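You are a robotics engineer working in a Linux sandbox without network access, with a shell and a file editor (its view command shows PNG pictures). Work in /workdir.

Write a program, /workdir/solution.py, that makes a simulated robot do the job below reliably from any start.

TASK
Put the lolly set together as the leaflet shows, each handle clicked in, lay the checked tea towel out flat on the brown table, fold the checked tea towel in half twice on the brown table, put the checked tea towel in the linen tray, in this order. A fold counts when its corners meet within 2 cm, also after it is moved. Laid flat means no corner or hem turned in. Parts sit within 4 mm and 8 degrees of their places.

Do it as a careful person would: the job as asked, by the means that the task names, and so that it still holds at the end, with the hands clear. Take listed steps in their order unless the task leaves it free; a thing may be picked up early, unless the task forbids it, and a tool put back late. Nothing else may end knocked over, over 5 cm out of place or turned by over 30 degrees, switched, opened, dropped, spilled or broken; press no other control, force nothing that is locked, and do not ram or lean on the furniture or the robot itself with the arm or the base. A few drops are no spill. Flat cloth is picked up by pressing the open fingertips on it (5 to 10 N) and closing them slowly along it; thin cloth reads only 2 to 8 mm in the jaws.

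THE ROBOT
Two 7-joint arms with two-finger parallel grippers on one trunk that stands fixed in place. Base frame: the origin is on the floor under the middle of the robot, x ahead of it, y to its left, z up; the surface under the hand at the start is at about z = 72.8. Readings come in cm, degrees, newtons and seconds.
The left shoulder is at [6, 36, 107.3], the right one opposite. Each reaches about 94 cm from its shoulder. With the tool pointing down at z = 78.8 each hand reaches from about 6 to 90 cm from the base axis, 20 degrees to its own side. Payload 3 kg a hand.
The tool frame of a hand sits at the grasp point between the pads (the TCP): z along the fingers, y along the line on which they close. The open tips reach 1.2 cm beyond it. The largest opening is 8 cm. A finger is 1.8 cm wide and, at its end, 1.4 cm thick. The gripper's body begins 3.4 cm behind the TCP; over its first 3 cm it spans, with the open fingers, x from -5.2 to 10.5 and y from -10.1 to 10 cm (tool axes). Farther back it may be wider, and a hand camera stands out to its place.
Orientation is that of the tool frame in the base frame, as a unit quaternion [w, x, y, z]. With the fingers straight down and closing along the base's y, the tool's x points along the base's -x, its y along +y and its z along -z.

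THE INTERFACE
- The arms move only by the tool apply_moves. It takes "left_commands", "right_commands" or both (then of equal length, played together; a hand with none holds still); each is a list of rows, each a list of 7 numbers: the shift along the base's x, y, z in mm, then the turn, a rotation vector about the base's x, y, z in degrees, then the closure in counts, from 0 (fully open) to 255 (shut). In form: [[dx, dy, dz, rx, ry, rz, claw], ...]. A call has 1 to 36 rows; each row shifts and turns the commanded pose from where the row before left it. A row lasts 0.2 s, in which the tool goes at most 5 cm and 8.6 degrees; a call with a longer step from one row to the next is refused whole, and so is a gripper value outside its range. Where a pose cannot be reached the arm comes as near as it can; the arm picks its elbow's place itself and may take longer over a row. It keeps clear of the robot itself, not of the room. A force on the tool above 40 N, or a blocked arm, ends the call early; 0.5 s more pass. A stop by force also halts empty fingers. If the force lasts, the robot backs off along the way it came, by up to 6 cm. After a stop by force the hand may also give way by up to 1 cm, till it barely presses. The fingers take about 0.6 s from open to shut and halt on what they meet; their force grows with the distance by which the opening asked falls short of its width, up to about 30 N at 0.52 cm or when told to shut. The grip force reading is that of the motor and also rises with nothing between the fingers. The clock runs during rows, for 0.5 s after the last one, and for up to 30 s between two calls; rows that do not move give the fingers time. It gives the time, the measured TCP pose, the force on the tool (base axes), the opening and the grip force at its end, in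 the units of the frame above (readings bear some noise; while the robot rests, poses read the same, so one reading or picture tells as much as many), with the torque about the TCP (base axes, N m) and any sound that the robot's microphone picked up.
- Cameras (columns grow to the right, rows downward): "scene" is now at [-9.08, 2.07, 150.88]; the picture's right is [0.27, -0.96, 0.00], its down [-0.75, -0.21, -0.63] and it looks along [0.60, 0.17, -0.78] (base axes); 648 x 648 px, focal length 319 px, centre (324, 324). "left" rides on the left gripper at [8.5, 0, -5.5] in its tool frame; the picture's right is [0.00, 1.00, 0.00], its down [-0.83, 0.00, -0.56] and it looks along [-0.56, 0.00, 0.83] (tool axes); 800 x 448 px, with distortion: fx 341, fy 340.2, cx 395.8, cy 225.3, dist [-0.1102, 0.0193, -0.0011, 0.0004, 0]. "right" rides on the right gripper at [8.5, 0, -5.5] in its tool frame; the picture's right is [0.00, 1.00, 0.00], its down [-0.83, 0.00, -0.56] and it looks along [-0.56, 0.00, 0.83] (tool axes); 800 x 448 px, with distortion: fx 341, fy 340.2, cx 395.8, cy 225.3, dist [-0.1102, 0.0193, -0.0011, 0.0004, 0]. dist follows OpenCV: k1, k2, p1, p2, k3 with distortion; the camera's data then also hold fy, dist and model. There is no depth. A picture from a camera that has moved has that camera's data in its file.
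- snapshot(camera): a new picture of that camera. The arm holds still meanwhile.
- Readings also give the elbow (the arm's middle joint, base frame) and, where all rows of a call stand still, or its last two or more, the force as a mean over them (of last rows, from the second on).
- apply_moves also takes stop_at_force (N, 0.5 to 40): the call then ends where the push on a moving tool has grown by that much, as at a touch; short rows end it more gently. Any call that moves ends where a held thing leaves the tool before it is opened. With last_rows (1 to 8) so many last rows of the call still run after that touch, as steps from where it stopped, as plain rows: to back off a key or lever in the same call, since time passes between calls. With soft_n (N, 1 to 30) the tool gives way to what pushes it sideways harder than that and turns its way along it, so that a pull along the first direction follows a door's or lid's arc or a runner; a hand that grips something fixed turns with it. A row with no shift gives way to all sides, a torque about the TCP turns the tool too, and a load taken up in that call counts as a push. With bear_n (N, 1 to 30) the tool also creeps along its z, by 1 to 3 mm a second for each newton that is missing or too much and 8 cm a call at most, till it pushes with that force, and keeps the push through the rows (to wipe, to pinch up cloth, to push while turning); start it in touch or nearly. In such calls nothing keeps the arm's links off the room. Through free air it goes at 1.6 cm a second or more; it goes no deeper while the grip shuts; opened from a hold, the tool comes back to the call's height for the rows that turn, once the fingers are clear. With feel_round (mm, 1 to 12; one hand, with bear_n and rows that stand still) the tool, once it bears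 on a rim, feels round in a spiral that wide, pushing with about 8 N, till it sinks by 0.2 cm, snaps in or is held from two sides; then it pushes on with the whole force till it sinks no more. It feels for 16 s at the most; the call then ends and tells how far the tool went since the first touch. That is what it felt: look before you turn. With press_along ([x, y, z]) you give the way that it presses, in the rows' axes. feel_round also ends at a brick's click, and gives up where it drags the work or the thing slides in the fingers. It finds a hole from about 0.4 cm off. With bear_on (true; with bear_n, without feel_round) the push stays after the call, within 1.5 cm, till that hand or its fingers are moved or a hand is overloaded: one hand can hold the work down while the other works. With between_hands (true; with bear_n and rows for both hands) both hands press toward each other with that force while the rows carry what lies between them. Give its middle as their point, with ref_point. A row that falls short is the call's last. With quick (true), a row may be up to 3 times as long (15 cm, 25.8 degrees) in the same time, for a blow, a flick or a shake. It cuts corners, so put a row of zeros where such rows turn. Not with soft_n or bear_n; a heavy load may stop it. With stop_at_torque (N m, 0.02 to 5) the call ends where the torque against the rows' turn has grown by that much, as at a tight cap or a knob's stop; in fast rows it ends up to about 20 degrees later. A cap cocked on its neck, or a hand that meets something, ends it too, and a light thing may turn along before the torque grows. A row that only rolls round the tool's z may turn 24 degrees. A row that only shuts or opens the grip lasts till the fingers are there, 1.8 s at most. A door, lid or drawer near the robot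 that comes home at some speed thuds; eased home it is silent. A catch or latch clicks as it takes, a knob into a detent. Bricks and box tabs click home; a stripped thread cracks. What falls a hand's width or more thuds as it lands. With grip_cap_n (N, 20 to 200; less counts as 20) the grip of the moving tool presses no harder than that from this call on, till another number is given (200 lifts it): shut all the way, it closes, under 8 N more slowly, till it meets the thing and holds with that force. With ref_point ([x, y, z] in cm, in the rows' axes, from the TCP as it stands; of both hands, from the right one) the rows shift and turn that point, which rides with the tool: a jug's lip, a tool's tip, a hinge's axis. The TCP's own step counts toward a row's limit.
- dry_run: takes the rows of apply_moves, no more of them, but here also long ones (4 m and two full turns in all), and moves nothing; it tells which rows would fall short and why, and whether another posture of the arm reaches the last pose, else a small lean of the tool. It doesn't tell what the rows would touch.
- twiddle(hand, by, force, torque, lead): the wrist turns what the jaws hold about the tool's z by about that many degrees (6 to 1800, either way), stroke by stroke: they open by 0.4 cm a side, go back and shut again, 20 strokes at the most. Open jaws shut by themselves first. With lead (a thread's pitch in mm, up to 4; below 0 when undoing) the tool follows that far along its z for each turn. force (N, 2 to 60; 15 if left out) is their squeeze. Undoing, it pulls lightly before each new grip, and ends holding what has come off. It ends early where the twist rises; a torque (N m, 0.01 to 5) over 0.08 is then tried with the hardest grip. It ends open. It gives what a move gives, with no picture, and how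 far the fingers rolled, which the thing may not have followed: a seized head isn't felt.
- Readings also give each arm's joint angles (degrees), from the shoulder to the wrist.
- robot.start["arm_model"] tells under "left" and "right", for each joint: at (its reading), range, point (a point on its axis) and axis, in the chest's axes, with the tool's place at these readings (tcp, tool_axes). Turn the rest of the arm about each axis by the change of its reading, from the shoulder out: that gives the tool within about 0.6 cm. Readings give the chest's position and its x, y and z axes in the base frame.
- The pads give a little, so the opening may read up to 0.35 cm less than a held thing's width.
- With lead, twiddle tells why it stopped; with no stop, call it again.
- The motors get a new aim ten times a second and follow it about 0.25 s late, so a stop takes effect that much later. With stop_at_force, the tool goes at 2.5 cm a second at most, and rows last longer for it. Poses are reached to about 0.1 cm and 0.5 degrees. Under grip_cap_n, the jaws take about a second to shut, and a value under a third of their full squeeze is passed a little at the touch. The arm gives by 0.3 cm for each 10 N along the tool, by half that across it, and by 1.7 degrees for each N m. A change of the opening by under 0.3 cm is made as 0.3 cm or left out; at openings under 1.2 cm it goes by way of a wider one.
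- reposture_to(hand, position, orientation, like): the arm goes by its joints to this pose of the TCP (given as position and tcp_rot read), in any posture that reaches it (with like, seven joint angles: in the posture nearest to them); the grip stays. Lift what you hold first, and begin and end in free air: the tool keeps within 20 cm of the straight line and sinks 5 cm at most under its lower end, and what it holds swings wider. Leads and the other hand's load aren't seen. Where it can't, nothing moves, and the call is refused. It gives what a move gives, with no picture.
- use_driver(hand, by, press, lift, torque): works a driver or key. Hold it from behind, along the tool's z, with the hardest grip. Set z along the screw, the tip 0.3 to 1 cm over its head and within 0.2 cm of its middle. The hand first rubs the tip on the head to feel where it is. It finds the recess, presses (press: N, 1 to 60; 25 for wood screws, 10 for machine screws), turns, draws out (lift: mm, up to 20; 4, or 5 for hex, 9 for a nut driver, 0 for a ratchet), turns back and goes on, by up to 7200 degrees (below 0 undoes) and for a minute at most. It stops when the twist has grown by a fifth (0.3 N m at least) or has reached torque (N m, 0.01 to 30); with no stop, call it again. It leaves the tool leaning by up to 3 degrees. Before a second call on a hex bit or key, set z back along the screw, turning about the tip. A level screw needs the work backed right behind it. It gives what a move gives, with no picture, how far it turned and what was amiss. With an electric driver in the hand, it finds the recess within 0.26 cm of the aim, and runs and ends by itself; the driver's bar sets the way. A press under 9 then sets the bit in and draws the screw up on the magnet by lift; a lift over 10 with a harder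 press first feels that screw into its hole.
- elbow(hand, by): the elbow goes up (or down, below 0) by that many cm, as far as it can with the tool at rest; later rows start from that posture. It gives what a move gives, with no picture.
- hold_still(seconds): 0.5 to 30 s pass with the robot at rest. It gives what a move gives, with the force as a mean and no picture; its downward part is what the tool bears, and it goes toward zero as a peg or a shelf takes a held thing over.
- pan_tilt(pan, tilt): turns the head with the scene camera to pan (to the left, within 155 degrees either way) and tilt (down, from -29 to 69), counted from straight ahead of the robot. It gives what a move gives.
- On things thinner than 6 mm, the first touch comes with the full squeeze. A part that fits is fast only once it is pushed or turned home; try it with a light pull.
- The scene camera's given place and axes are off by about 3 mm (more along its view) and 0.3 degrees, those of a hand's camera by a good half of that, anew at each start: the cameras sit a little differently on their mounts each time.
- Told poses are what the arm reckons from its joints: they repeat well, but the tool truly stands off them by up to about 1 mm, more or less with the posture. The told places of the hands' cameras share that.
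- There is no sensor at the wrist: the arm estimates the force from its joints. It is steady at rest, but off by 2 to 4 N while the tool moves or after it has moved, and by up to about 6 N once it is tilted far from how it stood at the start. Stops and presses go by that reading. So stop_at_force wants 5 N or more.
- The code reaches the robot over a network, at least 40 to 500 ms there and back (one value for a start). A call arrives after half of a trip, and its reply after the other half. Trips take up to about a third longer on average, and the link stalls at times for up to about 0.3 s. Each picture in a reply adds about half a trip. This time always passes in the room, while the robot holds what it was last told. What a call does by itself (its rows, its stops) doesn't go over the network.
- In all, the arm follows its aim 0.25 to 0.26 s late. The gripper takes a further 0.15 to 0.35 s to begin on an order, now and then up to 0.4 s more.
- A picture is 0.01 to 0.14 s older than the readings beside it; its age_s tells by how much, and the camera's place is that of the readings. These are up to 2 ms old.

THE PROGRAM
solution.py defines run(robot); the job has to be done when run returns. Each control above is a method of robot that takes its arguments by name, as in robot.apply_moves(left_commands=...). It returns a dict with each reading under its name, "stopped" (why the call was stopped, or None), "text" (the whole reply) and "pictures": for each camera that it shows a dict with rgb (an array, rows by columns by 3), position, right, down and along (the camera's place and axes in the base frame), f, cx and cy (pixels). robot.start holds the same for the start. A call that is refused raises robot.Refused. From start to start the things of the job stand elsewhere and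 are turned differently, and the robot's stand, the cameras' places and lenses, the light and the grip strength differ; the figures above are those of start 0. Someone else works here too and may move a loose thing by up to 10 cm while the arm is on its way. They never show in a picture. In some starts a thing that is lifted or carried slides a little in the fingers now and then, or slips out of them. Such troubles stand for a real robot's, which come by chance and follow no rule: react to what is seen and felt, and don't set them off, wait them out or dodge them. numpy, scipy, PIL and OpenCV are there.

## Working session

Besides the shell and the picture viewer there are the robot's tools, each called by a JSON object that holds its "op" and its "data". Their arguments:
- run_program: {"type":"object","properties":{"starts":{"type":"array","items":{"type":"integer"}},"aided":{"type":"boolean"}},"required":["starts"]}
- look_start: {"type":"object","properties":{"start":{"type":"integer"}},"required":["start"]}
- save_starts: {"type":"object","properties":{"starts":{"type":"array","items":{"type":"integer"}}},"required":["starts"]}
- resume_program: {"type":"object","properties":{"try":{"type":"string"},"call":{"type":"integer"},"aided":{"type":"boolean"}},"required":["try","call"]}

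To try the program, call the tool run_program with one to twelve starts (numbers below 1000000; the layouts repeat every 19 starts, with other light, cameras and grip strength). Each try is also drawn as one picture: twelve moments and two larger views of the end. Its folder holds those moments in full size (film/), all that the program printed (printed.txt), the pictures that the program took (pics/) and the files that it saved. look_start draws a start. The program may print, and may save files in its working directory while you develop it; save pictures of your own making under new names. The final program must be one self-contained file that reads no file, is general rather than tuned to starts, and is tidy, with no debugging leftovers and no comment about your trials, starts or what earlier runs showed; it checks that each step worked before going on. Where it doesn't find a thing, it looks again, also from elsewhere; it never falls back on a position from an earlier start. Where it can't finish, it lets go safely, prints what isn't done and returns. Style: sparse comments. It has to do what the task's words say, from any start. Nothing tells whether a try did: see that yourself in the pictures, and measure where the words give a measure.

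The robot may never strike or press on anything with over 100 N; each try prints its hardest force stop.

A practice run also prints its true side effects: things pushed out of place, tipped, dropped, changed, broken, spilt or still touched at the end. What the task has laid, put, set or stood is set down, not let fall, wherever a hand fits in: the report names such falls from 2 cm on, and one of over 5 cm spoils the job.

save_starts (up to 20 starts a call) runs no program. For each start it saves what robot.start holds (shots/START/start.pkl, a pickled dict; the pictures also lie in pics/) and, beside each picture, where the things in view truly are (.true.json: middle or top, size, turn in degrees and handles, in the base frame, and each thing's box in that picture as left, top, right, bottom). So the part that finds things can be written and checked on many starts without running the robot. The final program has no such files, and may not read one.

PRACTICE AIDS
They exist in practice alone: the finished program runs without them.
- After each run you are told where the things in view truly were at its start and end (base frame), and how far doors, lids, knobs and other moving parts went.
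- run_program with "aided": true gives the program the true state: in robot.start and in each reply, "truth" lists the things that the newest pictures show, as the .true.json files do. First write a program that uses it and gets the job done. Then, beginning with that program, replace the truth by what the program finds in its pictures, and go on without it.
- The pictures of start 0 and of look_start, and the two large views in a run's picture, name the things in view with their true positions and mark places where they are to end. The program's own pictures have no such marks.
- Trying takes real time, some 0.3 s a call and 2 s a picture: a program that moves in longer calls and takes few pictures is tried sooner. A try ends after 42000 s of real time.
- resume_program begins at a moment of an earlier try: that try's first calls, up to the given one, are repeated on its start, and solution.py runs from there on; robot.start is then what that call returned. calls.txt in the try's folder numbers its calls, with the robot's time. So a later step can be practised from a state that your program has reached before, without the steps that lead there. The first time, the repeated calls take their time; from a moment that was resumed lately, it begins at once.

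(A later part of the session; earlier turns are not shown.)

```bash
cd /workdir && cat src/20_grasps.py src/22_lolly.py src/90_run.py
```

```text
# ---------------------------------------------------------------- ways to hold the parts

class Grasp:
    """The tool's pose in a part's frame, the width between the jaws, and how much it is disliked."""

    def __init__(self, pose, width, cost):
        self.pose, self.width, self.cost = pose, width, cost


def grasps(shape, spot, approach, closing, width, tilts=(0,), cost=0.0):
    """All grasps that put the middle of the pads on `spot`, with the camera on either side."""
    found = []
    for tilt, side, turn in itertools.product(tilts, (1, -1), symmetries(shape)):
        along = rot(closing, tilt) @ approach
        pose = turn @ backed(aim(spot, along, side * np.cross(closing, along)), 0.3)
        found.append(Grasp(pose, width, cost + abs(abs(tilt) - abs(tilts[0])) / 100))
    return found


def symmetries(shape):
    return [frame(R=rot(Z, turn)) for turn in range(0, 360, 20 if shape is FUNNEL else 180)]


FAN = (0, 15, -15, 30, -30)
PICKS = {
    MOULD: (grasps(MOULD, (0, 0, 2.0), Z, X, 2.0, (0, 15, 30, 45))
            + grasps(MOULD, (0, 0, 2.0), Z, Y, 4.0, (0, 15, 30, 45), 0.1)
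            + grasps(MOULD, (0, 0, 2.2), X, Y, 4.0, FAN, 0.2)
            + grasps(MOULD, (0, 0, 6.8), X, Y, 4.7, FAN, 0.3)
            + grasps(MOULD, (0, -1.2, 2.6), Y, X, 2.0, FAN, 0.2)
            + grasps(MOULD, (0, 0, 6.9), -Z, X, 2.7, (0, 15, 30))
            + grasps(MOULD, (0, 0, 6.9), -Z, Y, 4.7, (0, 15, 30), 0.1)),
    HANDLE: (grasps(HANDLE, (-0.3, 0, 7.1), X, Y, 2.2, FAN + (45, 58))
             + grasps(HANDLE, (-0.3, 0, 5.25), X, Y, 4.64, FAN + (45, 58), 0.15)
             + grasps(HANDLE, (0, 0, 2.2), X, Y, 1.0, FAN + (40,), 0.5)
             + grasps(HANDLE, (0, -0.3, 7.1), Y, X, 0.9, FAN)),
    FUNNEL: (grasps(FUNNEL, (0, 0, 4.1), Z, X, 4.25, (40, 46))
             + grasps(FUNNEL, (0, 0, 1.0), Z, X, 1.1, (45, 25), 0.4)
             + grasps(FUNNEL, (0, 0, 4.9), Y, X, 4.25, (0, 20, -20, -40), 0.1)),
}
RELAYS = {
    MOULD: (grasps(MOULD, (0, -1.0, 4.5), Y, X, 2.0, (0, 10, -10))
            + grasps(MOULD, (0, -0.7, 2.6), Y, X, 2.0, (30, 60), 0.1)),
    HANDLE: (grasps(HANDLE, (0, 0, 2.2), Y, X, 0.3, (25, 10, 50, 70))
             + grasps(HANDLE, (-0.5, 0, 5.1), X, Y, 4.64, (-30, -45), 0.4)),
    FUNNEL: (grasps(FUNNEL, (0, 0, 1.1), Y, X, 1.1, (15, 5, 40, 65))
             + grasps(FUNNEL, (0, -0.2, 4.7), Y, X, 4.25, (45,), 0.4)),
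}
SETTINGS = {
    MOULD: grasps(MOULD, (0, 0, 6.9), -Z, X, 2.7) + grasps(MOULD, (0, 0, 6.9), -Z, Y, 4.7, cost=0.4),
    HANDLE: grasps(HANDLE, (0, 0, 6.5), -Z, X, 0.9) + grasps(HANDLE, (0, 0, 6.5), -Z, Y, 2.2, cost=0.4),
    FUNNEL: grasps(FUNNEL, (0, 0, 5.0), -Z, X, 4.25)[:18],
}


def hand_gap(first, first_width, second, second_width):
    """Least room between two hands on one part, each coming and going with its jaws a little open."""
    room = 2.0
    for still, held, moving, width in ((first, first_width, second, second_width),
                                       (second, second_width, first, first_width)):
        points = skin_of(hand_parts(moving, width + 2 * JAW_ROOM))
        room = clearance(hand_parts(still, held), np.vstack([points, points - 1.5 * moving[:3, 2]]), room)
    return room


# ---------------------------------------------------------------- the lolly set

class Assembly:
    """The right hand picks each part, the left holds it while the right takes it anew, the right sets it in."""

    def __init__(self, room):
        self.room, self.rig = room, room.rig

    def run(self):
        self.survey()
        for _ in range(12):
            try:
                for index in range(len(SEATS)):
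                    if index not in self.room.seated:
                        self.fill(index)
            except Failure as trouble:
                print(f"Lolly set: {trouble}; looking again.")
                self.recover()
            self.survey()
            if len(self.room.seated) == len(SEATS):
                return
        raise Failure("the lolly set is not complete")

    def seat(self, index):
        return self.room.stand.pose @ SEATS[index][1]

    def survey(self):
        room = self.room
        for across, distance, yaws in ((-31, 50, (45, 0, -45)), (-45, 42, (20, -25)), (-8, 46, (60, 15)), (-31, 40, (75, -70))):
            if distance == 50:
                pictures = []
            pictures += room.look_at("right", apply(room.table.pose, [24, across, 0]), distance, yaws)
            self.take_stock(pictures)
            log("stock", list(room.seated), " ".join(f"{t.shape.name[0]}{np.round(t.middle[:2], 1)}{angle_between(t.pose[:3, 2], Z):.0f}" for t in [room.stand, room.block] + room.loose if t), room.z)  #D
            dump(room, f"room{CALLS[0]}.pkl")  #D
            if room.stand and len(room.loose) + len(room.seated) == len(SEATS):
                return
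        if room.stand is None:
            raise Failure("the lolly stand was not found")

    def take_stock(self, pictures):
        room = self.room
        first = room.stand is None
        room.stand, room.block, room.loose, room.seated = None, None, [], {}
        room.stand = find(STAND, pictures, room.table, room.things())
        if room.stand is None:
            return
        if first:
            fit(room.stand, [(p, hiders(p)) for p in pictures], (1, 1, 1, 0, 0, 3), reaches=(4, 3))
            height = room.stand.pose[2, 3]
            room.set_height(height)
        room.stand.pose[2, 3] = room.z
        room.block = find(BLOCK, pictures, room.table, room.things())
        expected = [Thing(shape, self.seat(k)) for k, (shape, _) in enumerate(SEATS)]
        for index in reversed(range(len(SEATS))):
            if coverage(expected[index], pictures, room.things()) > 0.55:
                room.seated[index] = expected[index]
        for index in reversed(range(len(SEATS))):
            part = None if index in room.seated else find(SEATS[index][0], pictures, room.table, room.things())
            if part:
                room.loose.append(part)

    def fill(self, index):
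        shape = SEATS[index][0]
        settings = [g for g in SETTINGS[shape] if self.setting_pose(index, g.pose, g.width)]
        if not settings:
            raise Failure(f"the place of a {shape.name} is out of reach")
        relays = [Grasp(r.pose, r.width, r.cost + self.next_grasp(r, settings)[0]) for r in RELAYS[shape]]
        plans = [plan for part in self.room.loose if part.shape is shape for plan in self.pick_plans(part, relays)]
        if not plans:
            raise Failure(f"no {shape.name} can be picked up")
        _, part, pick, joints = min(plans, key=lambda plan: plan[0])
        log("fill", index, "cost", _, part.middle, pick.pose[:3, 3], pick.pose[:3, 2], pick.width)  #D
        self.pick(part, pick, joints)
        self.hand_over("right", relays)
        self.hand_over("left", settings)
        self.insert(index)

    @staticmethod
    def next_grasp(held, choices):
        """The best grasp for the second hand beside the first, with its cost."""
        best = (np.inf, None)
        for grasp in sorted(choices, key=lambda g: g.cost):
            if grasp.cost >= best[0]:
                break
            cost = grasp.cost + tightness(hand_gap(held.pose, held.width, grasp.pose, grasp.width), 1.0)
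            if cost < best[0]:
                best = cost, grasp
        return best

    def pick_plans(self, part, relays):
        room = self.room
        picks = [g for g in PICKS[part.shape] if (part.pose @ g.pose)[2, 2] < -0.6]
        tools = [self.pick_pose(part, g) for g in picks]
        if not picks:
            return []
        joints, slack = self.rig.arms["right"].solve(tools)
        slack = np.minimum(slack, self.rig.arms["right"].solve([backed(t, 10) for t in tools], joints)[1])
        points, plans = room.obstacles(part), []
        costs = [g.cost + max(20 - s, 0) / 30 for g, s in zip(picks, slack)]
        for k in np.argsort(costs):
            if slack[k] < 4 or any(plan[0] <= costs[k] for plan in plans):
                continue
            parts = [p for back in (0, 3, 6, 10) for p in hand_parts(backed(tools[k], back), picks[k].width + 2 * JAW_ROOM)]
            free = min(clearance(parts, points), parts[2].lowest - room.z, room.arm_room("right", joints[k], points))
            cost = costs[k] + tightness(free, 1.2) + 0.5 * (clearance(parts, room.heap) < 0)
            if np.isfinite(cost):
                cost += self.next_grasp(picks[k], relays)[0]
            if np.isfinite(cost):
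                plans.append((cost, part, picks[k], joints[k]))
        return plans

    def pick_pose(self, part, grasp):
        tool = part.pose @ grasp.pose
        lowest = min(f.lowest for f in fingers(tool, grasp.width + 2 * JAW_ROOM))
        return shifted(tool, max(0.0, self.room.z + 0.15 - lowest) * Z)

    def pick(self, part, grasp, joints):
        room, rig = self.room, self.rig
        rig.asked["right"] = grasp.width + 2 * JAW_ROOM
        room.travel({"right": backed(self.pick_pose(part, grasp), 10)}, {"right": joints})
        planned, views = part.pose, []
        for back in (3.0, 0.0):
            picture = rig.look("right")
            views.append((picture, hiders(picture, room.things())))
            share = fit(part, views[-1:], (0.6, 0.6, 0.05, 0, 0, 6), reaches=(14, 8, 4, 3))
            log("  pick look", round(share, 2), part.middle, gap(part.pose, planned))  #D
            if share < 0.45 or norm(apply(planned, part.shape.middle) - part.middle) > 0.9:
                raise Failure(f"a {part.shape.name} is not where it was")
            if back:
                room.go({"right": backed(self.pick_pose(part, grasp), back)}, speed=2.0)
        tool = self.pick_pose(part, grasp)
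        rig.move("right", tool, speed=0.5, stop_at_force=8)
        if not rig.is_at("right", tool, 0.4):
            raise Failure(f"the fingers met something on the way to a {part.shape.name}")
        self.close_on("right", part, grasp)
        room.loose.remove(part)
        room.go({"right": shifted(backed(rig.pose("right"), 3), 7 * Z)}, speed=2.5)

    def close_on(self, hand, part, grasp):
        width = self.rig.grip(hand, 0.0)
        log("  closed", hand, width, grasp.width, self.rig.force(hand))  #D
        if not max(grasp.width - 0.5, 0.05) < width < grasp.width + 0.4:
            self.rig.grip(hand, grasp.width + 2 * JAW_ROOM)
            raise Failure(f"the {hand} hand did not get hold of a {part.shape.name}")
        self.room.carried[hand] = part.shape, inverse(part.pose) @ self.rig.pose(hand)

    def watch(self, hand, pictures):
        """Finds how the part truly sits in the hand, where it may have slid or turned."""
        room, rig = self.room, self.rig
        shape, hold = room.carried[hand]
        tool = pictures[0].tool
        views = [(p, hiders(p, room.things()) + hand_parts(rig.pose(OTHER[p.camera]), rig.opening(OTHER[p.camera])))
                 for p in pictures]
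        best, top = None, 0.0
        slides = [(0, 0, 0)] + list(itertools.product((0, 0.7, -0.7), (0, 0.7, -0.5), (0, 18, -18)))[1:]
        for x, z, turn in slides:
            part = Thing(shape, tool @ twist([x, 0, z, 0, turn, 0]) @ inverse(hold))
            share = fit(part, views, (0.3, 0.08, 0.3, 1.5, 8, 1.5), tool, (16, 9, 5, 3))
            if share > top + 0.04:
                best, top = part, share
            if top > 0.65:
                break
        if top < 0.3:
            raise Failure(f"the {shape.name} is not to be seen in the {hand} hand")
        slip = inverse(tool) @ best.pose @ hold  #D
        log("  watch", hand, round(top, 2), slip[:3, 3], rotvec(slip[:3, :3]), (x, z, turn))  #D
        room.carried[hand] = shape, inverse(best.pose) @ tool
        return best

    def meeting(self, shape, holds):
        """A pose of the part, low over bare table, at which both hands reach their holds with ease."""
        room, rig = self.room, self.rig
        spots, rim, free = room.free_spots((48, 70), (-22, 18))
        spot = spots[np.argmax(np.minimum(free, 12) + 0.7 * np.minimum(rim, 22) - 0.1 * norm(spots[:, :2] - [56, -5]))]
        left, right = holds["left"][:3, 2], holds["right"][:3, 2]
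        level = aim((0, 0, 0), -Z, Y)[:3, :3] @ aim((0, 0, 0), right + left + 1e-3, right - left)[:3, :3].T
        body = skin_of(hand_parts(holds["left"], OPEN) + hand_parts(holds["right"], OPEN)) - shape.middle
        poses, costs = [], []
        for yaw, pitch, roll in itertools.product((0, 20, -20, 40, -40), (10, 30, -10, 50, -30), (0, 18, -18)):
            R = rot(Z, yaw) @ rot(Y, -pitch) @ rot(X, roll) @ level
            poses.append(frame(spot + max(17, 13.5 - (body @ R[2]).min()) * Z - R @ shape.middle, R))
            costs.append(0.15 * (abs(yaw) + abs(pitch) + abs(roll)) + poses[-1][2, 3])
        costs, joints = np.array(costs), {}
        for hand in HANDS:
            tools = [pose @ holds[hand] for pose in poses]
            joints[hand], slack = rig.arms[hand].solve(tools)
            slack = np.minimum(slack, rig.arms[hand].solve([backed(t, 12) for t in tools], joints[hand])[1])
            costs += np.where(slack < 4, np.inf, 1.5 * np.maximum(25 - slack, 0))
            costs += 0.04 * np.abs(joints[hand] - rig.joints(hand)).max(1)
        points = room.obstacles()
        for k in np.argsort(costs)[:np.isfinite(costs).sum()]:
            chosen = {h: joints[h][k] for h in HANDS}
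            parts = [p for h in HANDS for back in (0, 12) for p in hand_parts(backed(poses[k] @ holds[h], back), OPEN)]
            if min(room.room_between(chosen), room.hand_room(parts, points),
                   *(room.arm_room(h, chosen[h], points) for h in HANDS)) > 2:
                return poses[k], chosen
        raise Failure("the hands find no place to meet")

    def hand_over(self, giver, choices):
        room, rig, taker = self.room, self.rig, OTHER[giver]
        shape, hold = room.carried[giver]
        _, grasp = self.next_grasp(Grasp(hold, rig.opening(giver), 0), choices)
        if grasp is None:
            raise Failure(f"the {shape.name} leaves no room for the {taker} hand")
        pose, joints = self.meeting(shape, {giver: hold, taker: grasp.pose})
        log("  meet", giver, round(_, 2), pose[:3, 3], grasp.pose[:3, 3], grasp.pose[:3, 2], joints)  #D
        rig.asked[taker] = grasp.width + 2 * JAW_ROOM
        room.travel({giver: backed(pose @ hold, 5), taker: backed(pose @ grasp.pose, 10)}, joints)
        room.go({giver: pose @ hold, taker: backed(pose @ grasp.pose, 6)})
        part = self.watch(giver, [rig.look(giver), rig.look(taker)])
        tool = part.pose @ grasp.pose
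        if hand_gap(rig.pose(giver), rig.opening(giver), tool, grasp.width) < 0.05:
            raise Failure(f"the {shape.name} has slid too far in the {giver} hand")
        room.go({taker: backed(tool, 2)}, speed=2.0, settle=0)
        room.go({taker: tool}, speed=0.5, stop_at_force=9)
        self.close_on(taker, part, grasp)
        rig.grip(giver, rig.opening(giver) + 2 * JAW_ROOM)
        del room.carried[giver]
        room.go({giver: backed(rig.pose(giver), 4)}, speed=2.0, settle=0)
        room.go({giver: backed(rig.pose(giver), 7), taker: backed(rig.pose(taker), 4)})

    def setting_pose(self, index, hold, width):
        """The easiest tool pose, with its joints, that puts a part held in this way in its seat."""
        room, arm = self.room, self.rig.arms["right"]
        tools = [self.seat(index) @ turn @ hold for turn in symmetries(SEATS[index][0])]
        joints, slack = arm.solve(tools)
        slack = np.minimum(slack, arm.solve([shifted(t, 14 * Z) for t in tools], joints)[1])
        points, costs = room.obstacles(), []
        for tool, q, s in zip(tools, joints, slack):
            free = min(room.hand_room(hand_parts(tool, width + 1.0), points), room.arm_room("right", q, points))
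            costs.append(np.inf if s < 3 else tightness(free, 0.8) + max(25 - s, 0) / 20
                         + np.abs(q - self.rig.joints("right")).max() / 600)
        k = int(np.argmin(costs))
        return (tools[k], joints[k]) if np.isfinite(costs[k]) else None

    def follow_stand(self, picture, others):
        room, before = self.room, self.room.stand.pose
        views = [(picture, hiders(picture, room.things() + others))]
        share = fit(room.stand, views, (0.4, 0.4, 0, 0, 0, 2), reaches=(12, 6, 4, 3))
        log("  stand", round(share, 2), room.stand.pose[:3, 3] - before[:3, 3], gap(room.stand.pose, before)[1])  #D
        if share < 0.45:
            raise Failure("the stand is not where it was")
        for index, part in room.seated.items():
            part.pose = self.seat(index)

    def insert(self, index):
        room, rig = self.room, self.rig
        shape, hold = room.carried["right"]
        setting = self.setting_pose(index, hold, rig.opening("right"))
        if setting is None:
            raise Failure(f"the {shape.name} cannot be set in as it is held")
        turn = inverse(self.seat(index)) @ setting[0] @ inverse(hold)

        def goal(height):
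            return shifted(self.seat(index) @ turn @ room.carried["right"][1], height * Z)

        room.travel({"right": goal(DEPTHS[shape] + 6)}, {"right": setting[1]})
        for height in (DEPTHS[shape] + 1.0, DEPTHS[shape] + 0.4):
            picture = rig.look("right")
            self.follow_stand(picture, [self.watch("right", [picture])])
            room.go({"right": goal(height)}, speed=2.0)
        rig.move("right", goal(0.8), speed=0.5, settle=0, stop_at_force=8)
        log("  in", rig.place("right") - goal(0)[:3, 3], rig.force("right"), rig.state["stopped"])  #D
        rig.move("right", goal(-1.2), speed=0.12, stop_at_force=33 if shape is HANDLE else 7)
        log("  home", rig.place("right") - goal(0)[:3, 3], rig.force("right"), extra(rig))  #D
        rig.grip("right", rig.opening("right") + 1.0)
        del room.carried["right"]
        room.seated[index] = Thing(shape, self.seat(index))
        room.go({"right": shifted(rig.pose("right"), 9 * Z)}, speed=2.5)
        picture = rig.look("right")  #D
        part = Thing(shape, self.seat(index))  #D
        log("  after", fit(part, [(picture, hiders(picture, room.things(room.seated[index])))], (0.1, 0.1, 0.5, 2, 2, 2)), part.pose[:3, 3] - self.seat(index)[:3, 3])  #D

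    def recover(self):
        raise Failure("no recovery yet")


def tightness(room, enough):
    return np.inf if room < 0.12 else 2 * max(1 - room / enough, 0) ** 2


def run(robot):
    robot = Spy(robot)  #D
    room = Room(Rig(robot))
    room.go({h: shifted(room.rig.pose(h), [-4, 0, 10]) for h in HANDS})
    room.park()
    room.calibrate_cameras()
    room.find_furniture()
    Assembly(room).run()
```

View /workdir/start0/pics/000_scene.png

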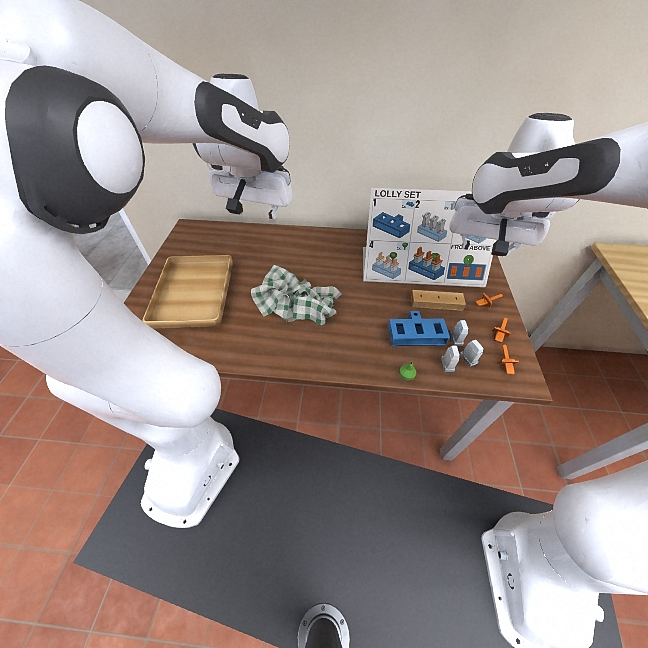

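```bash
cd /workdir && cat dev/tools.py dev/xt.py dev/x2.py; cat dev/fake.py dev/m9.py; ls runs/011_start5 runs/011_start5/pics runs/016_start0; cat runs/016_start0/log.txt | head -100
```

```text
from lib import *
import json,glob,pickle,time,sys,os
np.set_printoptions(precision=2,suppress=True,linewidth=220)
def load(f):
    d=json.load(open(f[:-4]+'.json')); d['rgb']=cv2.imread(f)[...,::-1]
    cam=os.path.basename(f)[:-4].split('_')[1]
    p=Picture(d,cam)
    if cam!='scene':
        p.tool=p.told@inverse(aim([8.53,0,-5.56],[-.561,0,.828],[0,1,0]))
    return p
class View:
    def __init__(s,pic,box=None,k=1):
        s.pic=pic; s.k=k; x,y,w,h=box or (0,0,pic.width,pic.height); s.o=np.array([x,y])
        M=np.array([[k,0,(-x+.5)*k-.5],[0,k,(-y+.5)*k-.5]],float)
        s.im=cv2.warpAffine(pic.rgb[...,::-1].copy(),M,(int(w*k),int(h*k)),flags=cv2.INTER_CUBIC)
    def px(s,uv): return (np.asarray(uv)-s.o+.5)*s.k-.5
    def line(s,a,b,c=(0,255,0)):
        P=np.linspace(a,b,8)
        if (s.pic.depth(P)<1).any(): return
        cv2.polylines(s.im,[(s.px(s.pic.project(P))*16).astype('i4')],False,c,1,cv2.LINE_AA,4)
    def dots(s,uv,c=(0,255,0),r=1):
        for p in s.px(np.reshape(uv,(-1,2))): cv2.circle(s.im,tuple(int(v) for v in np.round(p)),r,c,-1)
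    def box(s,T,lo,hi,c=(0,255,0)):
        C=np.array(list(itertools.product(*zip(lo,hi))),float)
        for i in range(8):
            for j in (1,2,4):
                if not i&j: s.line(apply(T,C[i]),apply(T,C[i|j]),c)
def around(pic,P,w,h,k):
    u,v=pic.project(P); return View(pic,(int(u-w/2),int(v-h/2),w,h),k)
def tile(ims,cols,out='/workdir/dev/a.png'):
    h=max(i.shape[0] for i in ims); w=max(i.shape[1] for i in ims)
    rows=-(-len(ims)//cols); M=np.zeros((rows*h,cols*w,3),'u1')
    for k,i in enumerate(ims): M[k//cols*h:k//cols*h+i.shape[0],k%cols*w:k%cols*w+i.shape[1]]=i if i.ndim==3 else i[...,None]
    cv2.imwrite(out,M)
def shot(s,cam):
    d=pickle.load(open(f'/workdir/shots/{s}/start.pkl','rb'))
    if cam=='scene': return Picture(d['pictures'][cam],cam)
    p=Picture(d['pictures'][cam],cam); p.tool=read_pose(d,cam); p.opening=d[cam+'_gripper_width']; return p
def show_fit(v,thing,others=(),reach=3):
    p=v.pic
    l,px,n,c=match_outline(thing,p,reach,others)
    v.dots(px,(0,0,255)); v.dots(p.project(apply(thing.pose,thing.outline(p,2)[0])),(0,255,0),0)
    return v
def pic(d):
    p=Picture.__new__(Picture); p.__dict__.update(d); return p
def survey(run):
    d=pickle.load(open(f'/workdir/runs/{run}/survey.pkl','rb'))
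    d['scene']=pic(d['scene']); d['views']=[pic(x) for x in d['views']]; d['cal']={h:[pic(x) for x in v] for h,v in d['cal'].items()}; return d
def outl(v,things,c=(0,255,0)):
    for t in things:
        if t is not None: v.dots(v.pic.project(apply(t.pose,t.outline(v.pic,1.5)[0])),c,0)
    return v
SH={s.name:s for s in (MOULD,HANDLE,FUNNEL,STAND,BLOCK,TRAY,LEAFLET,TABLE)}
def rundir(r): return sorted(glob.glob(f'/workdir/runs/{r}'))[-1]
def load_room(r,rig=None,which=-1):
    f=sorted(glob.glob(rundir(r)+'/room*.pkl'),key=lambda f:int(f.split('room')[-1][:-4]))[which]
    d=pickle.load(open(f,'rb')); room=Room(rig); t=lambda x:None if x is None else Thing(SH[x[0]],x[1])
    for k in ("table","tray","leaflet","stand","block"): setattr(room,k,t(d[k]))
    room.loose=[t(x) for x in d['loose']]; room.seated={k:t(x) for k,x in d['seated'].items()}; room.heap=d['heap']; room.d=d
    return room
def run_pic(r,f,room,opening=1.5):
    if isinstance(f,int): f=glob.glob(rundir(r)+f'/pics/{f:03d}_*.png')[0]
    p=load(f); p.file=os.path.basename(f)
    if p.camera!='scene':
        p.tool=p.told@inverse(room.d['mounts'][p.camera]); p.pose=p.told@room.d['errors'][p.camera]; p.opening=opening
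    return p
def survey_pics(r,room):
    fs=sorted(glob.glob(rundir(r)+'/pics/*.png')); k=max(i for i,f in enumerate(fs) if 'scene' in f)
    return run_pic(r,fs[k],room),[run_pic(r,f,room) for f in fs[k+1:]]
import time
np.set_printoptions(precision=2,suppress=True,linewidth=200)
def thing(rep,name):
    return [t for t in rep.get('truth',[]) if t['name']==name]
def towel(rig,cam='scene'):
    r=rig.robot.snapshot(camera=cam); t=thing(r,'checked tea towel')
    if t: print('   towel',t[0]['own_corners'],t[0]['lies_open'],t[0]['top_z']); return np.array(t[0]['own_corners'])
def note(rig,tag,h):
    print(tag,round(time.time()%1000),rig.place(h),rig.force(h),rig.opening(h),rig.state[h+'_finger_force'],'|',' | '.join(l for l in rig.state['text'].split('\n') if not l.startswith(('left_','right_','chest','head')) and 'joints allow' not in l))
def pinch0(rig,h,p,yaw,tz,w=3.5,lean=0):
    rig.asked[h]=w
    rig.move(h,[down(at_height(p,tz+14),yaw,lean),down(at_height(p,tz+2.5),yaw,lean)])
    rig.move(h,down(at_height(p,tz+0.7),yaw,lean),speed=0.3,stop_at_force=6); note(rig,'touch',h)
    rows=[rig.row(h)]*3
    for ww in np.linspace(w,0,8):
        rig.asked[h]=ww; rows.append(rig.row(h))
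    rig.send({h:rows+rows[-1:]*2},bear_n=7); note(rig,'shut',h)
    if rig.state['stopped']: rig.grip(h,0); note(rig,'shut2',h)
def top(rig,c,tz,h='left',height=38):
    o=OTHER[h]
    rig.move_both({k:shifted(rig.pose(k),15*Z) for k in HANDS})
    rig.move_both({h:down([c[0]+4,c[1],tz+height-9],0,-34) if c[0]<62 else down([c[0]-4,c[1],tz+height-9],0,-15),o:down([42,SIDE[o]*36,tz+32])}); return towel(rig,h)
def run(robot):
    rig=Rig(robot); rig.asked={h:0 for h in HANDS}
    tz=72.6
    S=np.array([50,8,tz])
    def go(*cs,d=13,lean=0,yaw=45,**kw):
        rig.move_both({h:[down(S+c+SIDE[h]*d*heading(79),-11-SIDE[h]*yaw,lean) for c in cs] for h in HANDS},**kw)
    go([25,-3,54],speed=3,lean=45,yaw=0); towel(rig); note(rig,'hang','left'); note(rig,'hang','right')
    go([25,-3,54],speed=3,lean=45,yaw=80); towel(rig); note(rig,'hang','left'); note(rig,'hang','right')
    go([25,-3,54],speed=3,lean=45,yaw=80,d=14); towel(rig); note(rig,'hang','left'); note(rig,'hang','right')
    go([38,-6,53],speed=2,lean=60); towel(rig); note(rig,'hang','left'); note(rig,'hang','right')
    go([20,-3,34],speed=2,lean=45);go([-8,3,8],[-12,3.5,3],speed=2,lean=20); towel(rig); note(rig,'hang','left'); note(rig,'hang','right')
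    rig.grip(HANDS,5); go([-16,4,6],lean=20,d=16)
    top(rig,[60,8],tz,height=48)
from tools import *
import lib
class FakeRobot:
    class Refused(Exception): pass
    def __init__(s,st):
        s.start=pickle.load(open(f'/workdir/shots/{st}/start.pkl','rb')); s.arms={h:Arm(s.start,h) for h in HANDS}
        s.q={h:np.array(s.start[h+'_joint angles']) for h in HANDS}; s.T={h:read_pose(s.start,h) for h in HANDS}; s.w={h:8 for h in HANDS}; s.t=0; s.floor={h:0 for h in HANDS}; s.rep=0
    def snapshot(s,camera): return s.start
    def reply(s):
        r=dict(stopped=None,text='',clock=s.t); lib.CALLS[1]=s.t
        for h in HANDS:
            x,y,z,w=Rotation.from_matrix(s.T[h][:3,:3]).as_quat()
            r.update({h+'_position':s.T[h][:3,3],h+'_tcp_rot':[w,x,y,z],h+'_gripper_width':max(s.w[h],s.floor[h]),h+'_wrist_force':[0,0,0],h+'_joint angles':s.q[h]})
        return r
    def apply_moves(s,**k):
        for h in HANDS:
            for r in k.get(h+'_commands',[]):
                n=len(k[h+'_commands'])
                s.T[h]=frame(s.T[h][:3,3]+np.array(r[:3])/10,cv2.Rodrigues(np.radians(r[3:6]))[0]@s.T[h][:3,:3]); s.w[h]=8*(1-r[6]/255)
                q,sl=s.arms[h].solve(s.T[h],s.q[h],rounds=4); s.q[h]=q[0]
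        s.t+=.2*n+.8; return s.reply()
    def reposture_to(s,hand,position,orientation,like):
        s.q[hand]=np.array(like); s.t+=3; s.rep+=1; return s.reply()
    def hold_still(s,seconds): return s.reply()
def fake_room(st):
    rig=Rig(FakeRobot(st)); room=load_room(f'01[45]_start{st}',rig); room.park(); return room
from fake import *
from multiprocessing import Pool
lib.fit=lambda *a,**k:1.0
oc=Assembly.close_on
def co(self,hand,part,grasp): self.rig.robot.floor[hand]=grasp.width; oc(self,hand,part,grasp)
Assembly.close_on=co
Assembly.watch=lambda self,hand,p:Thing(self.room.carried[hand][0],self.rig.pose(hand)@inverse(self.room.carried[hand][1]))
def one(st):
    lib.LOGFILE[0]=open(f'/tmp/f{st}.txt','w')
    room=fake_room(st); A=Assembly(room); t0=time.time()
    try:
        for i in range(7): A.fill(i)
    except Failure as e: return f'{st} FAIL at {i}: {e}'
    L=open(f'/tmp/f{st}.txt').read().split('\n')
    return f'{st} ok {room.rig.robot.t:.0f}s rep {room.rig.robot.rep} cpu {time.time()-t0:.0f} costs '+' '.join(l.split('cost')[1].split()[0] for l in L if 'cost' in l)
with Pool(2) as P:
    for r in P.imap(one,[int(a) for a in sys.argv[1:]] or range(19)): print(r,flush=True)
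runs/011_start5:
calls.txt
film
film.png
pics
printed.txt
solution.py

runs/011_start5/pics:
045_scene.json
045_scene.png
047_scene.json
047_scene.png
049_scene.json
049_scene.png
051_scene.json
051_scene.png
055_scene.json
055_scene.png
061_left.json
061_left.png

runs/016_start0:
calls.txt
film
film.png
log.txt
pics
printed.txt
room22.pkl
room324.pkl
room331.pkl
solution.py
[3 2s 3r] travel ['left', 'right'] 3.0 0
[11 8s 9r] mount [0.03 0.06 0.12] 0.69
[11 8s 9r] mount [0.16 0.22 0.11] 0.69
[13 10s 12r] travel ['right'] 3.0 0
[16 15s 16r] travel ['right'] 3.0 0
[19 18s 19r] travel ['right'] 3.0 0
[22 21s 24r] stock [] s[55.8 -8.6]0 b[ 70.1 -14.1]0 f[40.6 -8. ]180 h[ 75.2 -30.8]106 h[ 52.1 -34.7]106 h[ 63. -34.]106 m[ 46.6 -18.8]180 m[ 56.6 -21. ]180 m[ 50.3 -24.5]180 72.64
[22 21s 28r] fill 0 cost 0.45 [ 46.61 -18.77  76.08] [0.  0.  1.7] [0. 0. 1.] 2.0
[22 21s 28r] travel ['right'] 3.0 0
[25 30s 33r]   pick look 1.0 [ 46.74 -18.74  76.28] [0.24 0.04]
[27 31s 35r]   pick look 0.96 [ 46.7  -18.77  76.37] [0.3  0.21]
[29 35s 38r]   closed right 1.92 2.0 [0.1 0.  2. ]
[30 36s 40r]   meet right 0.4 [64.44  3.46 92.15] [0.  1.3 4.5] [-0. -1.  0.] {'left': array([  14.43,   30.18,    2.74,  107.08,   58.91,   54.33, -110.33]), 'right': array([  24.57,   36.08,    3.49,   96.64,   59.76,   49.66, -100.48])}
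[30 36s 40r] travel ['right', 'left'] 3.0 0
[35 42s 48r]   watch right 0.5 [ 0.59 -0.04 -0.1 ] [-0.63 -5.96 -0.5 ] [ -0.7  -0.5 -18. ]
[38 47s 54r]   closed left 2.0 2.0 [-1.4  0.   0.4]
[41 51s 57r]   meet left 0.41 [64.44  8.54 87.12] [0.  0.  7.2] [ 0.  0. -1.] {'left': array([ 19.53,  24.73,   2.67, 114.88,  73.83,  38.28,  46.98]), 'right': array([  28.06,   29.29,    3.41,  107.02,   73.44,   32.94, -124.42])}
[41 51s 58r] travel ['left', 'right'] 3.0 0
[47 60s 69r]   watch left 0.85 [ 0.32 -0.01 -0.15] [ 0.54 -6.57  0.25] [0 0 0]
[50 64s 73r]   closed right 2.63 2.7 [ 1.1 -0.2  2.5]
[53 68s 77r] travel ['right'] 3.0 0
[56 73s 83r]   watch right 0.94 [0.07 0.04 0.02] [-0.25 -0.91 -0.7 ] [0 0 0]
[56 73s 83r]   stand 0.95 [ 0.01 -0.12  0.  ] 0.04
[58 74s 85r]   watch right 0.94 [-0.02 -0.01  0.01] [ 0.31 -0.03  0.86] [0 0 0]
[58 74s 85r]   stand 0.77 [-0.02 -0.06  0.  ] 0.05
[60 77s 88r]   in [0.01 0.02 0.81] [0.  1.  2.1] None
[61 79s 90r]   home [0.03 0.03 0.59] [-0.8  0.   0.4] stopped in row 7 (right hand): the force on the tool changed by as much as was asked; the commanded pose now lies on the row's line, as far along as the tool got
[64 82s 93r]   after 0.92 [-0.12  0.04  0.56]
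[64 82s 95r] fill 1 cost 0.45 [ 50.31 -24.5   76.15] [0.  0.  1.7] [0. 0. 1.] 2.0
[64 82s 95r] travel ['right'] 3.0 0
[67 90s 100r]   pick look 1.0 [ 50.37 -24.48  76.3 ] [0.16 0.02]
[69 91s 101r]   pick look 0.99 [ 50.38 -24.48  76.43] [0.29 0.03]
[71 95s 104r]   closed right 1.92 2.0 [0.2 0.7 0.3]
[72 96s 105r]   meet right 0.47 [64.45  3.46 92.15] [0.  1.3 4.5] [-0. -1.  0.] {'left': array([  14.42,   30.18,    2.74,  107.09,   58.95,   54.35, -110.22]), 'right': array([24.61, 36.08,  3.49, 96.76, 59.91, 49.52, 79.45])}
[72 96s 106r] travel ['right', 'left'] 3.0 0
[77 104s 115r]   watch right 0.84 [-0.1  -0.02  0.04] [-0.11  1.85  0.23] [0 0 0]
[80 108s 119r]   closed left 2.0 2.0 [-0.1  2.2 -0.2]
[83 112s 123r]   meet left 0.3 [64.44  8.54 87.13] [0.  0.  7.2] [ 0.  0. -1.] {'left': array([ 19.47,  24.77,   2.68, 114.89,  73.9 ,  38.31,  47.42]), 'right': array([  28.05,   29.29,    3.4 ,  107.02,   73.49,   32.96, -124.78])}
[83 112s 123r] travel ['left', 'right'] 3.0 0
[88 120s 134r]   watch left 0.85 [ 0.06 -0.01  0.05] [ 0.12 -2.01 -0.2 ] [0 0 0]
[91 124s 139r]   closed right 2.63 2.7 [1.  0.1 2.5]
[94 128s 143r] travel ['right'] 2.9 0
[97 132s 149r]   watch right 0.97 [ 0.09 -0.03  0.01] [-0.08 -1.17  0.13] [0 0 0]
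[97 132s 149r]   stand 0.93 [-0.    0.07  0.  ] 0.38
[99 134s 151r]   watch right 0.96 [-0.01 -0.    0.01] [-0.08 -0.04 -0.14] [0 0 0]
[99 134s 151r]   stand 0.84 [-0.05 -0.02  0.  ] 0.08
[101 137s 155r]   in [ 0.   -0.04  0.8 ] [1.2 0.7 2.1] None
[102 139s 156r]   home [ 0.02 -0.04  0.56] [-1.3  0.7  2.1] stopped in row 5 (right hand): the force on the tool changed by as much as was asked; the commanded pose now lies on the row's line, as far along as the tool got
[105 142s 159r]   after 0.96 [-0.04 -0.01  0.58]
[105 142s 160r] fill 2 cost 0.87 [ 56.63 -20.95  76.01] [0.  0.  1.7] [0. 0. 1.] 2.0
[105 142s 160r] travel ['right'] 3.0 0
[108 145s 163r]   pick look 0.95 [ 56.6  -20.87  76.23] [0.24 0.92]
[110 147s 165r]   pick look 0.81 [ 56.6  -20.9   76.36] [0.35 0.59]
[112 150s 167r]   closed right 1.92 2.0 [1.  0.9 1.2]
[113 152s 169r]   meet right 0.47 [63.54  3.46 92.14] [ 0.  -1.3  4.5] [0. 1. 0.] {'left': array([ 18.02,  25.85,   2.77, 115.  ,  74.59,  38.88,  44.55]), 'right': array([  28.74,   31.69,    3.72,  105.03,   74.42,   32.13, -125.2 ])}
[113 152s 169r] travel ['right', 'left'] 3.0 0
[118 158s 177r]   watch right 0.81 [ 0.    0.02 -0.06] [-0.36  1.05 -0.84] [0 0 0]
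[121 162s 181r]   closed left 2.0 2.0 [0.  1.2 0.9]
[124 166s 185r]   meet left 0.21 [63.56  8.54 87.12] [0.  0.  7.2] [ 0.  0. -1.] {'left': array([  15.51,   29.71,    2.68,  105.96,   58.05,   54.45, -107.8 ]), 'right': array([  23.62,   34.41,    3.28,   97.6 ,   58.88,   50.81, -100.42])}
[124 166s 185r] travel ['left', 'right'] 3.0 0
[129 173s 194r]   watch left 0.38 [-0.54  0.17  0.91] [ 3.11  7.68 -0.19] [ -0.7  -0.5 -18. ]
[132 178s 199r]   closed right 2.66 2.7 [-0.3 -0.2  3. ]
[135 182s 203r] travel ['right'] 2.3 0
[138 187s 209r]   watch right 0.87 [-1.13  0.04  0.47] [-0.22  6.88 -2.14] [0 0 0]
[138 187s 209r]   stand 0.94 [-0.09  0.05  0.  ] 0.02
[140 188s 211r]   watch right 0.91 [ 0.02 -0.01 -0.02] [-0.36  0.17 -0.21] [0 0 0]
[140 188s 211r]   stand 0.77 [-0.1   0.04  0.  ] 0.14
[142 192s 215r]   in [ 0.03 -0.08  0.81] [0.4 0.1 0.9] None
[143 193s 217r]   home [ 0.04 -0.1   0.54] [-0.5  0.   0.6] stopped in row 6 (right hand): the force on the tool changed by as much as was asked; the commanded pose now lies on the row's line, as far along as the tool got
[146 196s 219r]   after 0.86 [ 0.02 -0.07  0.56]
[146 196s 220r] fill 3 cost 0.0 [ 62.99 -33.99  73.9 ] [-0.6  0.   7.1] [1. 0. 0.] 2.2
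[146 196s 220r] travel ['right'] 3.0 0
[150 201s 224r]   pick look 0.97 [ 62.92 -33.82  74.3 ] [0.44 0.09]
[152 203s 225r]   pick look 0.99 [ 62.92 -33.81  74.44] [0.57 0.16]
[154 206s 228r]   closed right 2.11 2.2 [-1.5  0.1  0.6]
[155 208s 229r]   meet right 0.0 [67.98  6.26 94.35] [ 0.   -0.27  2.07] [0.   0.91 0.42] {'left': array([  9.65,  35.73,   3.13,  97.17,  66.7 ,  72.98, -51.14]), 'right': array([  34.8 ,   26.82,    3.69,  114.2 ,   23.18,   12.07, -171.5 ])}
[155 208s 230r] travel ['right', 'left'] 3.0 0
[161 214s 238r]   watch right 0.81 [ 0.03 -0.04  0.05] [-0.42 -0.32 -1.14] [0 0 0]
[164 218s 242r]   closed left 0.26 0.3 [ 1.2  1.  -0.3]
[167 222s 246r]   meet left 0.0 [64.4   9.59 88.03] [0.  0.  6.8] [ 0.  0. -1.] {'left': array([ 13.52,  28.85,   2.84, 113.73,  84.32,  50.87,  34.03]), 'right': array([  24.97,   31.75,    3.32,  105.88,   88.45,   43.45, -138.9 ])}
[167 222s 246r] travel ['left', 'right'] 3.0 0
[172 229s 254r]   watch left 0.82 [-0.06  0.01  0.15] [0.32 1.13 0.15] [0 0 0]
[175 233s 259r]   closed right 0.89 0.9 [0.8 0.9 3. ]
[178 237s 263r] travel ['right'] 3.0 0
[181 241s 268r]   watch right 0.81 [0.02 0.02 0.02] [ 0.19 -0.78 -0.42] [0 0 0]
[181 241s 268r]   stand 0.92 [ 0.09 -0.07  0.  ] 0.98
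[183 243s 271r]   watch right 0.8 [-0.04 -0.01  0.05] [-0.15  0.33  0.09] [0 0 0]
[183 243s 271r]   stand 0.9 [-0.02 -0.02  0.  ] 0.07
[185 246s 274r]   in [-0.11 -0.02  0.79] [0.8 0.5 2.6] None
[186 250s 280r]   home [0.34 0.13 0.62] [-2.1 -0.8  3.7] heard: snap | stopped in row 18 (right hand): the force on the tool changed by as much as was asked; the commanded pose now lies on the row's line, as far along as the tool got
[189 254s 284r]   after 0.96 [0.23 0.14 0.69]
[189 254s 284r] fill 4 cost 0.24 [ 52.08 -34.73  73.93] [-0.6  0.   7.1] [1. 0. 0.] 2.2
[189 254s 284r] travel ['right'] 3.0 0
[193 260s 289r]   pick look 0.98 [ 52.13 -34.51  74.34] [0.48 0.48]
[195 262s 290r]   pick look 0.98 [ 52.1  -34.49  74.45] [0.59 0.42]
[197 266s 293r]   closed right 2.11 2.2 [-0.2 -0.2  3.2]
[198 267s 294r]   meet right 0.0 [67.74  7.6  92.74] [ 0.   -0.27  2.07] [0.   0.91 0.42] {'left': array([ 8.31, 36.46,  3.22, 97.63, 69.23, 75.19, -9.02]), 'right': array([  24.77,   39.9 ,    2.58,   80.14,   36.75,   76.89, -184.89])}
[198 267s 294r] travel ['right', 'left'] 3.0 0
[204 275s 304r]   watch right 0.79 [ 0.01 -0.03  0.03] [-0.2  -0.17  0.01] [0 0 0]
[207 279s 308r]   closed left 0.26 0.3 [-1.7  2.8  0.2]
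```

```bash
cd /workdir && cat runs/011_start5/printed.txt | cut -c1-260 | head -40; cat dev/mont.py; python3 dev/mont.py 3 0.7 runs/011_start5/pics/*.png; cat shots/5/pics/*scene*.true.json | head -80
```

```text
   towel [[80.5, 16.8, 79.8], [73.3, -6.4, 77.1], [74.3, -7.9, 128.0], [77.0, 17.4, 124.5]] 0.08 128.2
hang 154 [ 77.41  17.44 126.7 ] [-0.6 -7.  -3.1] 0.22 45.1 | clock: 65.9
hang 154 [ 72.39  -7.53 126.58] [ 2.7  4.  -1.4] 0.22 45.2 | clock: 65.9
   towel [[83.1, 15.8, 78.9], [77.5, -8.2, 77.0], [73.2, -6.4, 127.8], [77.6, 18.4, 124.4]] 0.07 128.1
hang 166 [ 77.61  18.04 126.53] [-0.4 -4.2 -0.6] 0.18 45.0 | clock: 69.4
hang 166 [ 72.58  -7.81 126.47] [-0.7 -1.3  1.4] 0.22 44.4 | clock: 69.4
   towel [[84.2, 15.7, 79.1], [74.6, -9.3, 77.3], [72.9, -7.2, 127.9], [77.6, 19.0, 124.5]] 0.08 128.1
hang 169 [ 77.61  18.73 126.63] [-0.1 -5.8 -1.4] 0.18 44.9 | clock: 70.3
hang 169 [ 72.3   -8.65 126.53] [-0.4  1.3  2.6] 0.22 45.7 | clock: 70.3
   towel [[100.6, 10.4, 79.0], [93.2, -9.4, 76.8], [86.6, -10.3, 127.4], [90.6, 14.6, 123.4]] 0.09 127.4
hang 179 [ 90.52  14.81 125.57] [-0.1 -1.5 -2. ] 0.18 44.6 | clock: 73.3
hang 179 [ 85.53 -10.95 125.76] [ 0.5 -1.3  1.7] 0.22 45.4 | clock: 73.3
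   towel [[86.0, 19.5, 72.7], [79.0, -14.3, 73.2], [37.3, -0.1, 76.1], [39.7, 25.3, 73.8]] 0.88 77.4
hang 207 [40.45 24.26 75.63] [ 1.9 -2.1 -0.8] 0.18 44.8 | clock: 82.4
hang 207 [35.54 -1.23 75.64] [ 1.6 -1.3  1. ] 0.22 44.9 | clock: 82.4
   towel [[86.0, 19.5, 72.7], [79.0, -14.3, 73.2], [39.4, -5.3, 73.1], [35.9, 25.4, 72.7]] 0.92 75.0
import sys,cv2,numpy as np,os
def mont(files,cols,scale,out='/workdir/dev/a.png'):
    ims=[]
    for f in files:
        im=cv2.imread(f); im=cv2.resize(im,None,fx=scale,fy=scale,interpolation=cv2.INTER_AREA)
        cv2.putText(im,os.path.basename(f)[:-4],(5,16),0,0.5,(0,255,255),1); ims.append(im)
    h=max(i.shape[0] for i in ims); w=max(i.shape[1] for i in ims)
    rows=-(-len(ims)//cols); M=np.zeros((rows*h,cols*w,3),'u1')
    for k,i in enumerate(ims): M[k//cols*h:k//cols*h+i.shape[0],k%cols*w:k%cols*w+i.shape[1]]=i
    cv2.imwrite(out,M)
if __name__=='__main__': mont(sys.argv[3:],int(sys.argv[1]),float(sys.argv[2]))
{"time_s": 0.0, "things": [{"name": "lolly stand", "centre": [60.4, -19.5, 74.7], "size": [16.4, 10.4, 4.2], "yaw": 81.0, "tilt": 0, "foot_top_z": [72.6, 76.8], "box": [353, 304, 401, 335]}, {"name": "filling funnel", "centre": [35.9, -26.0, 75.3], "size": [4.4, 4.4, 5.4], "yaw": -92.0, "tilt": 180, "foot_top_z": [72.6, 78.0], "box": [399, 373, 415, 389]}, {"name": "lolly mould", "centre": [47.7, -21.2, 76.2], "size": [2.7, 4.7, 7.2], "yaw": -92.0, "tilt": 180, "foot_top_z": [72.6, 79.8], "box": [381, 336, 392, 358]}, {"name": "lolly mould", "centre": [43.5, -29.9, 76.2], "size": [2.7, 4.7, 7.2], "yaw": -131.0, "tilt": 180, "foot_top_z": [72.6, 79.8], "box": [406, 346, 424, 369]}, {"name": "lolly mould", "centre": [38.1, -48.9, 76.2], "size": [2.7, 4.7, 7.2], "yaw": -92.0, "tilt": 180, "foot_top_z": [72.6, 79.8], "box":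 [470, 360, 491, 383]}, {"name": "lolly handle", "centre": [42.8, -33.3, 74.2], "size": [2.7, 4.7, 8.6], "yaw": -168.0, "tilt": 106, "foot_top_z": [71.8, 76.7], "box": [418, 351, 435, 375]}, {"name": "lolly handle", "centre": [67.0, -39.0, 74.2], "size": [2.7, 4.7, 8.6], "yaw": 25.0, "tilt": 106, "foot_top_z": [71.8, 76.7], "box": [416, 302, 434, 314]}, {"name": "lolly handle", "centre": [59.2, -55.9, 74.2], "size": [2.7, 4.7, 8.6], "yaw": 117.0, "tilt": 106, "foot_top_z": [71.8, 76.7], "box": [465, 317, 487, 332]}, {"name": "checked tea towel", "centre": [52.1, 3.1, 74.8], "corners": [[69.1, 7.6, 73.3], [56.6, 18.6, 72.8], [39.4, -0.3, 74.5], [48.6, -10.2, 73.3]], "top_z": 80.0, "own_corners": [[42.5, 1.3, 72.7], [48.6, -10.2, 73.3], [64.3, 8.8, 72.7], [51.7, 16.6, 72.9]], "lies_open": 0.25, "box": [271, 305, 353, 373]}, {"name": "brown table", "top": [66.9, -2.7, 72.6], "size": [128.0, 70.0], "yaw": -101.0}, {"name": "tray", "top": [69.3, 44.1, 73.2], "size": [21.8, 29.8], "yaw": -117.0}, {"name": "drying block", "centre": [56.3, -39.9, 74.1], "size": [16.4, 5.2, 3.0], "yaw": -101.0, "tilt": 0, "foot_top_z": [72.6, 75.6], "box": [410, 319, 461, 341]}, {"name": "linen tray", "centre": [69.3, 44.1, 74.4], "size": [23.0, 31.0, 3.5], "yaw": -117.0, "tilt": 0, "foot_top_z": [72.6, 76.1], "box": [155, 271, 256, 344]}, {"name": "lolly set leaflet", "centre": [83.8, -39.8, 85.9], "size": [42.0, 19.3, 26.5], "yaw": -99.0, "tilt": 0, "foot_top_z": [72.6, 99.2], "box": [366, 213, 483, 304]}]}
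```

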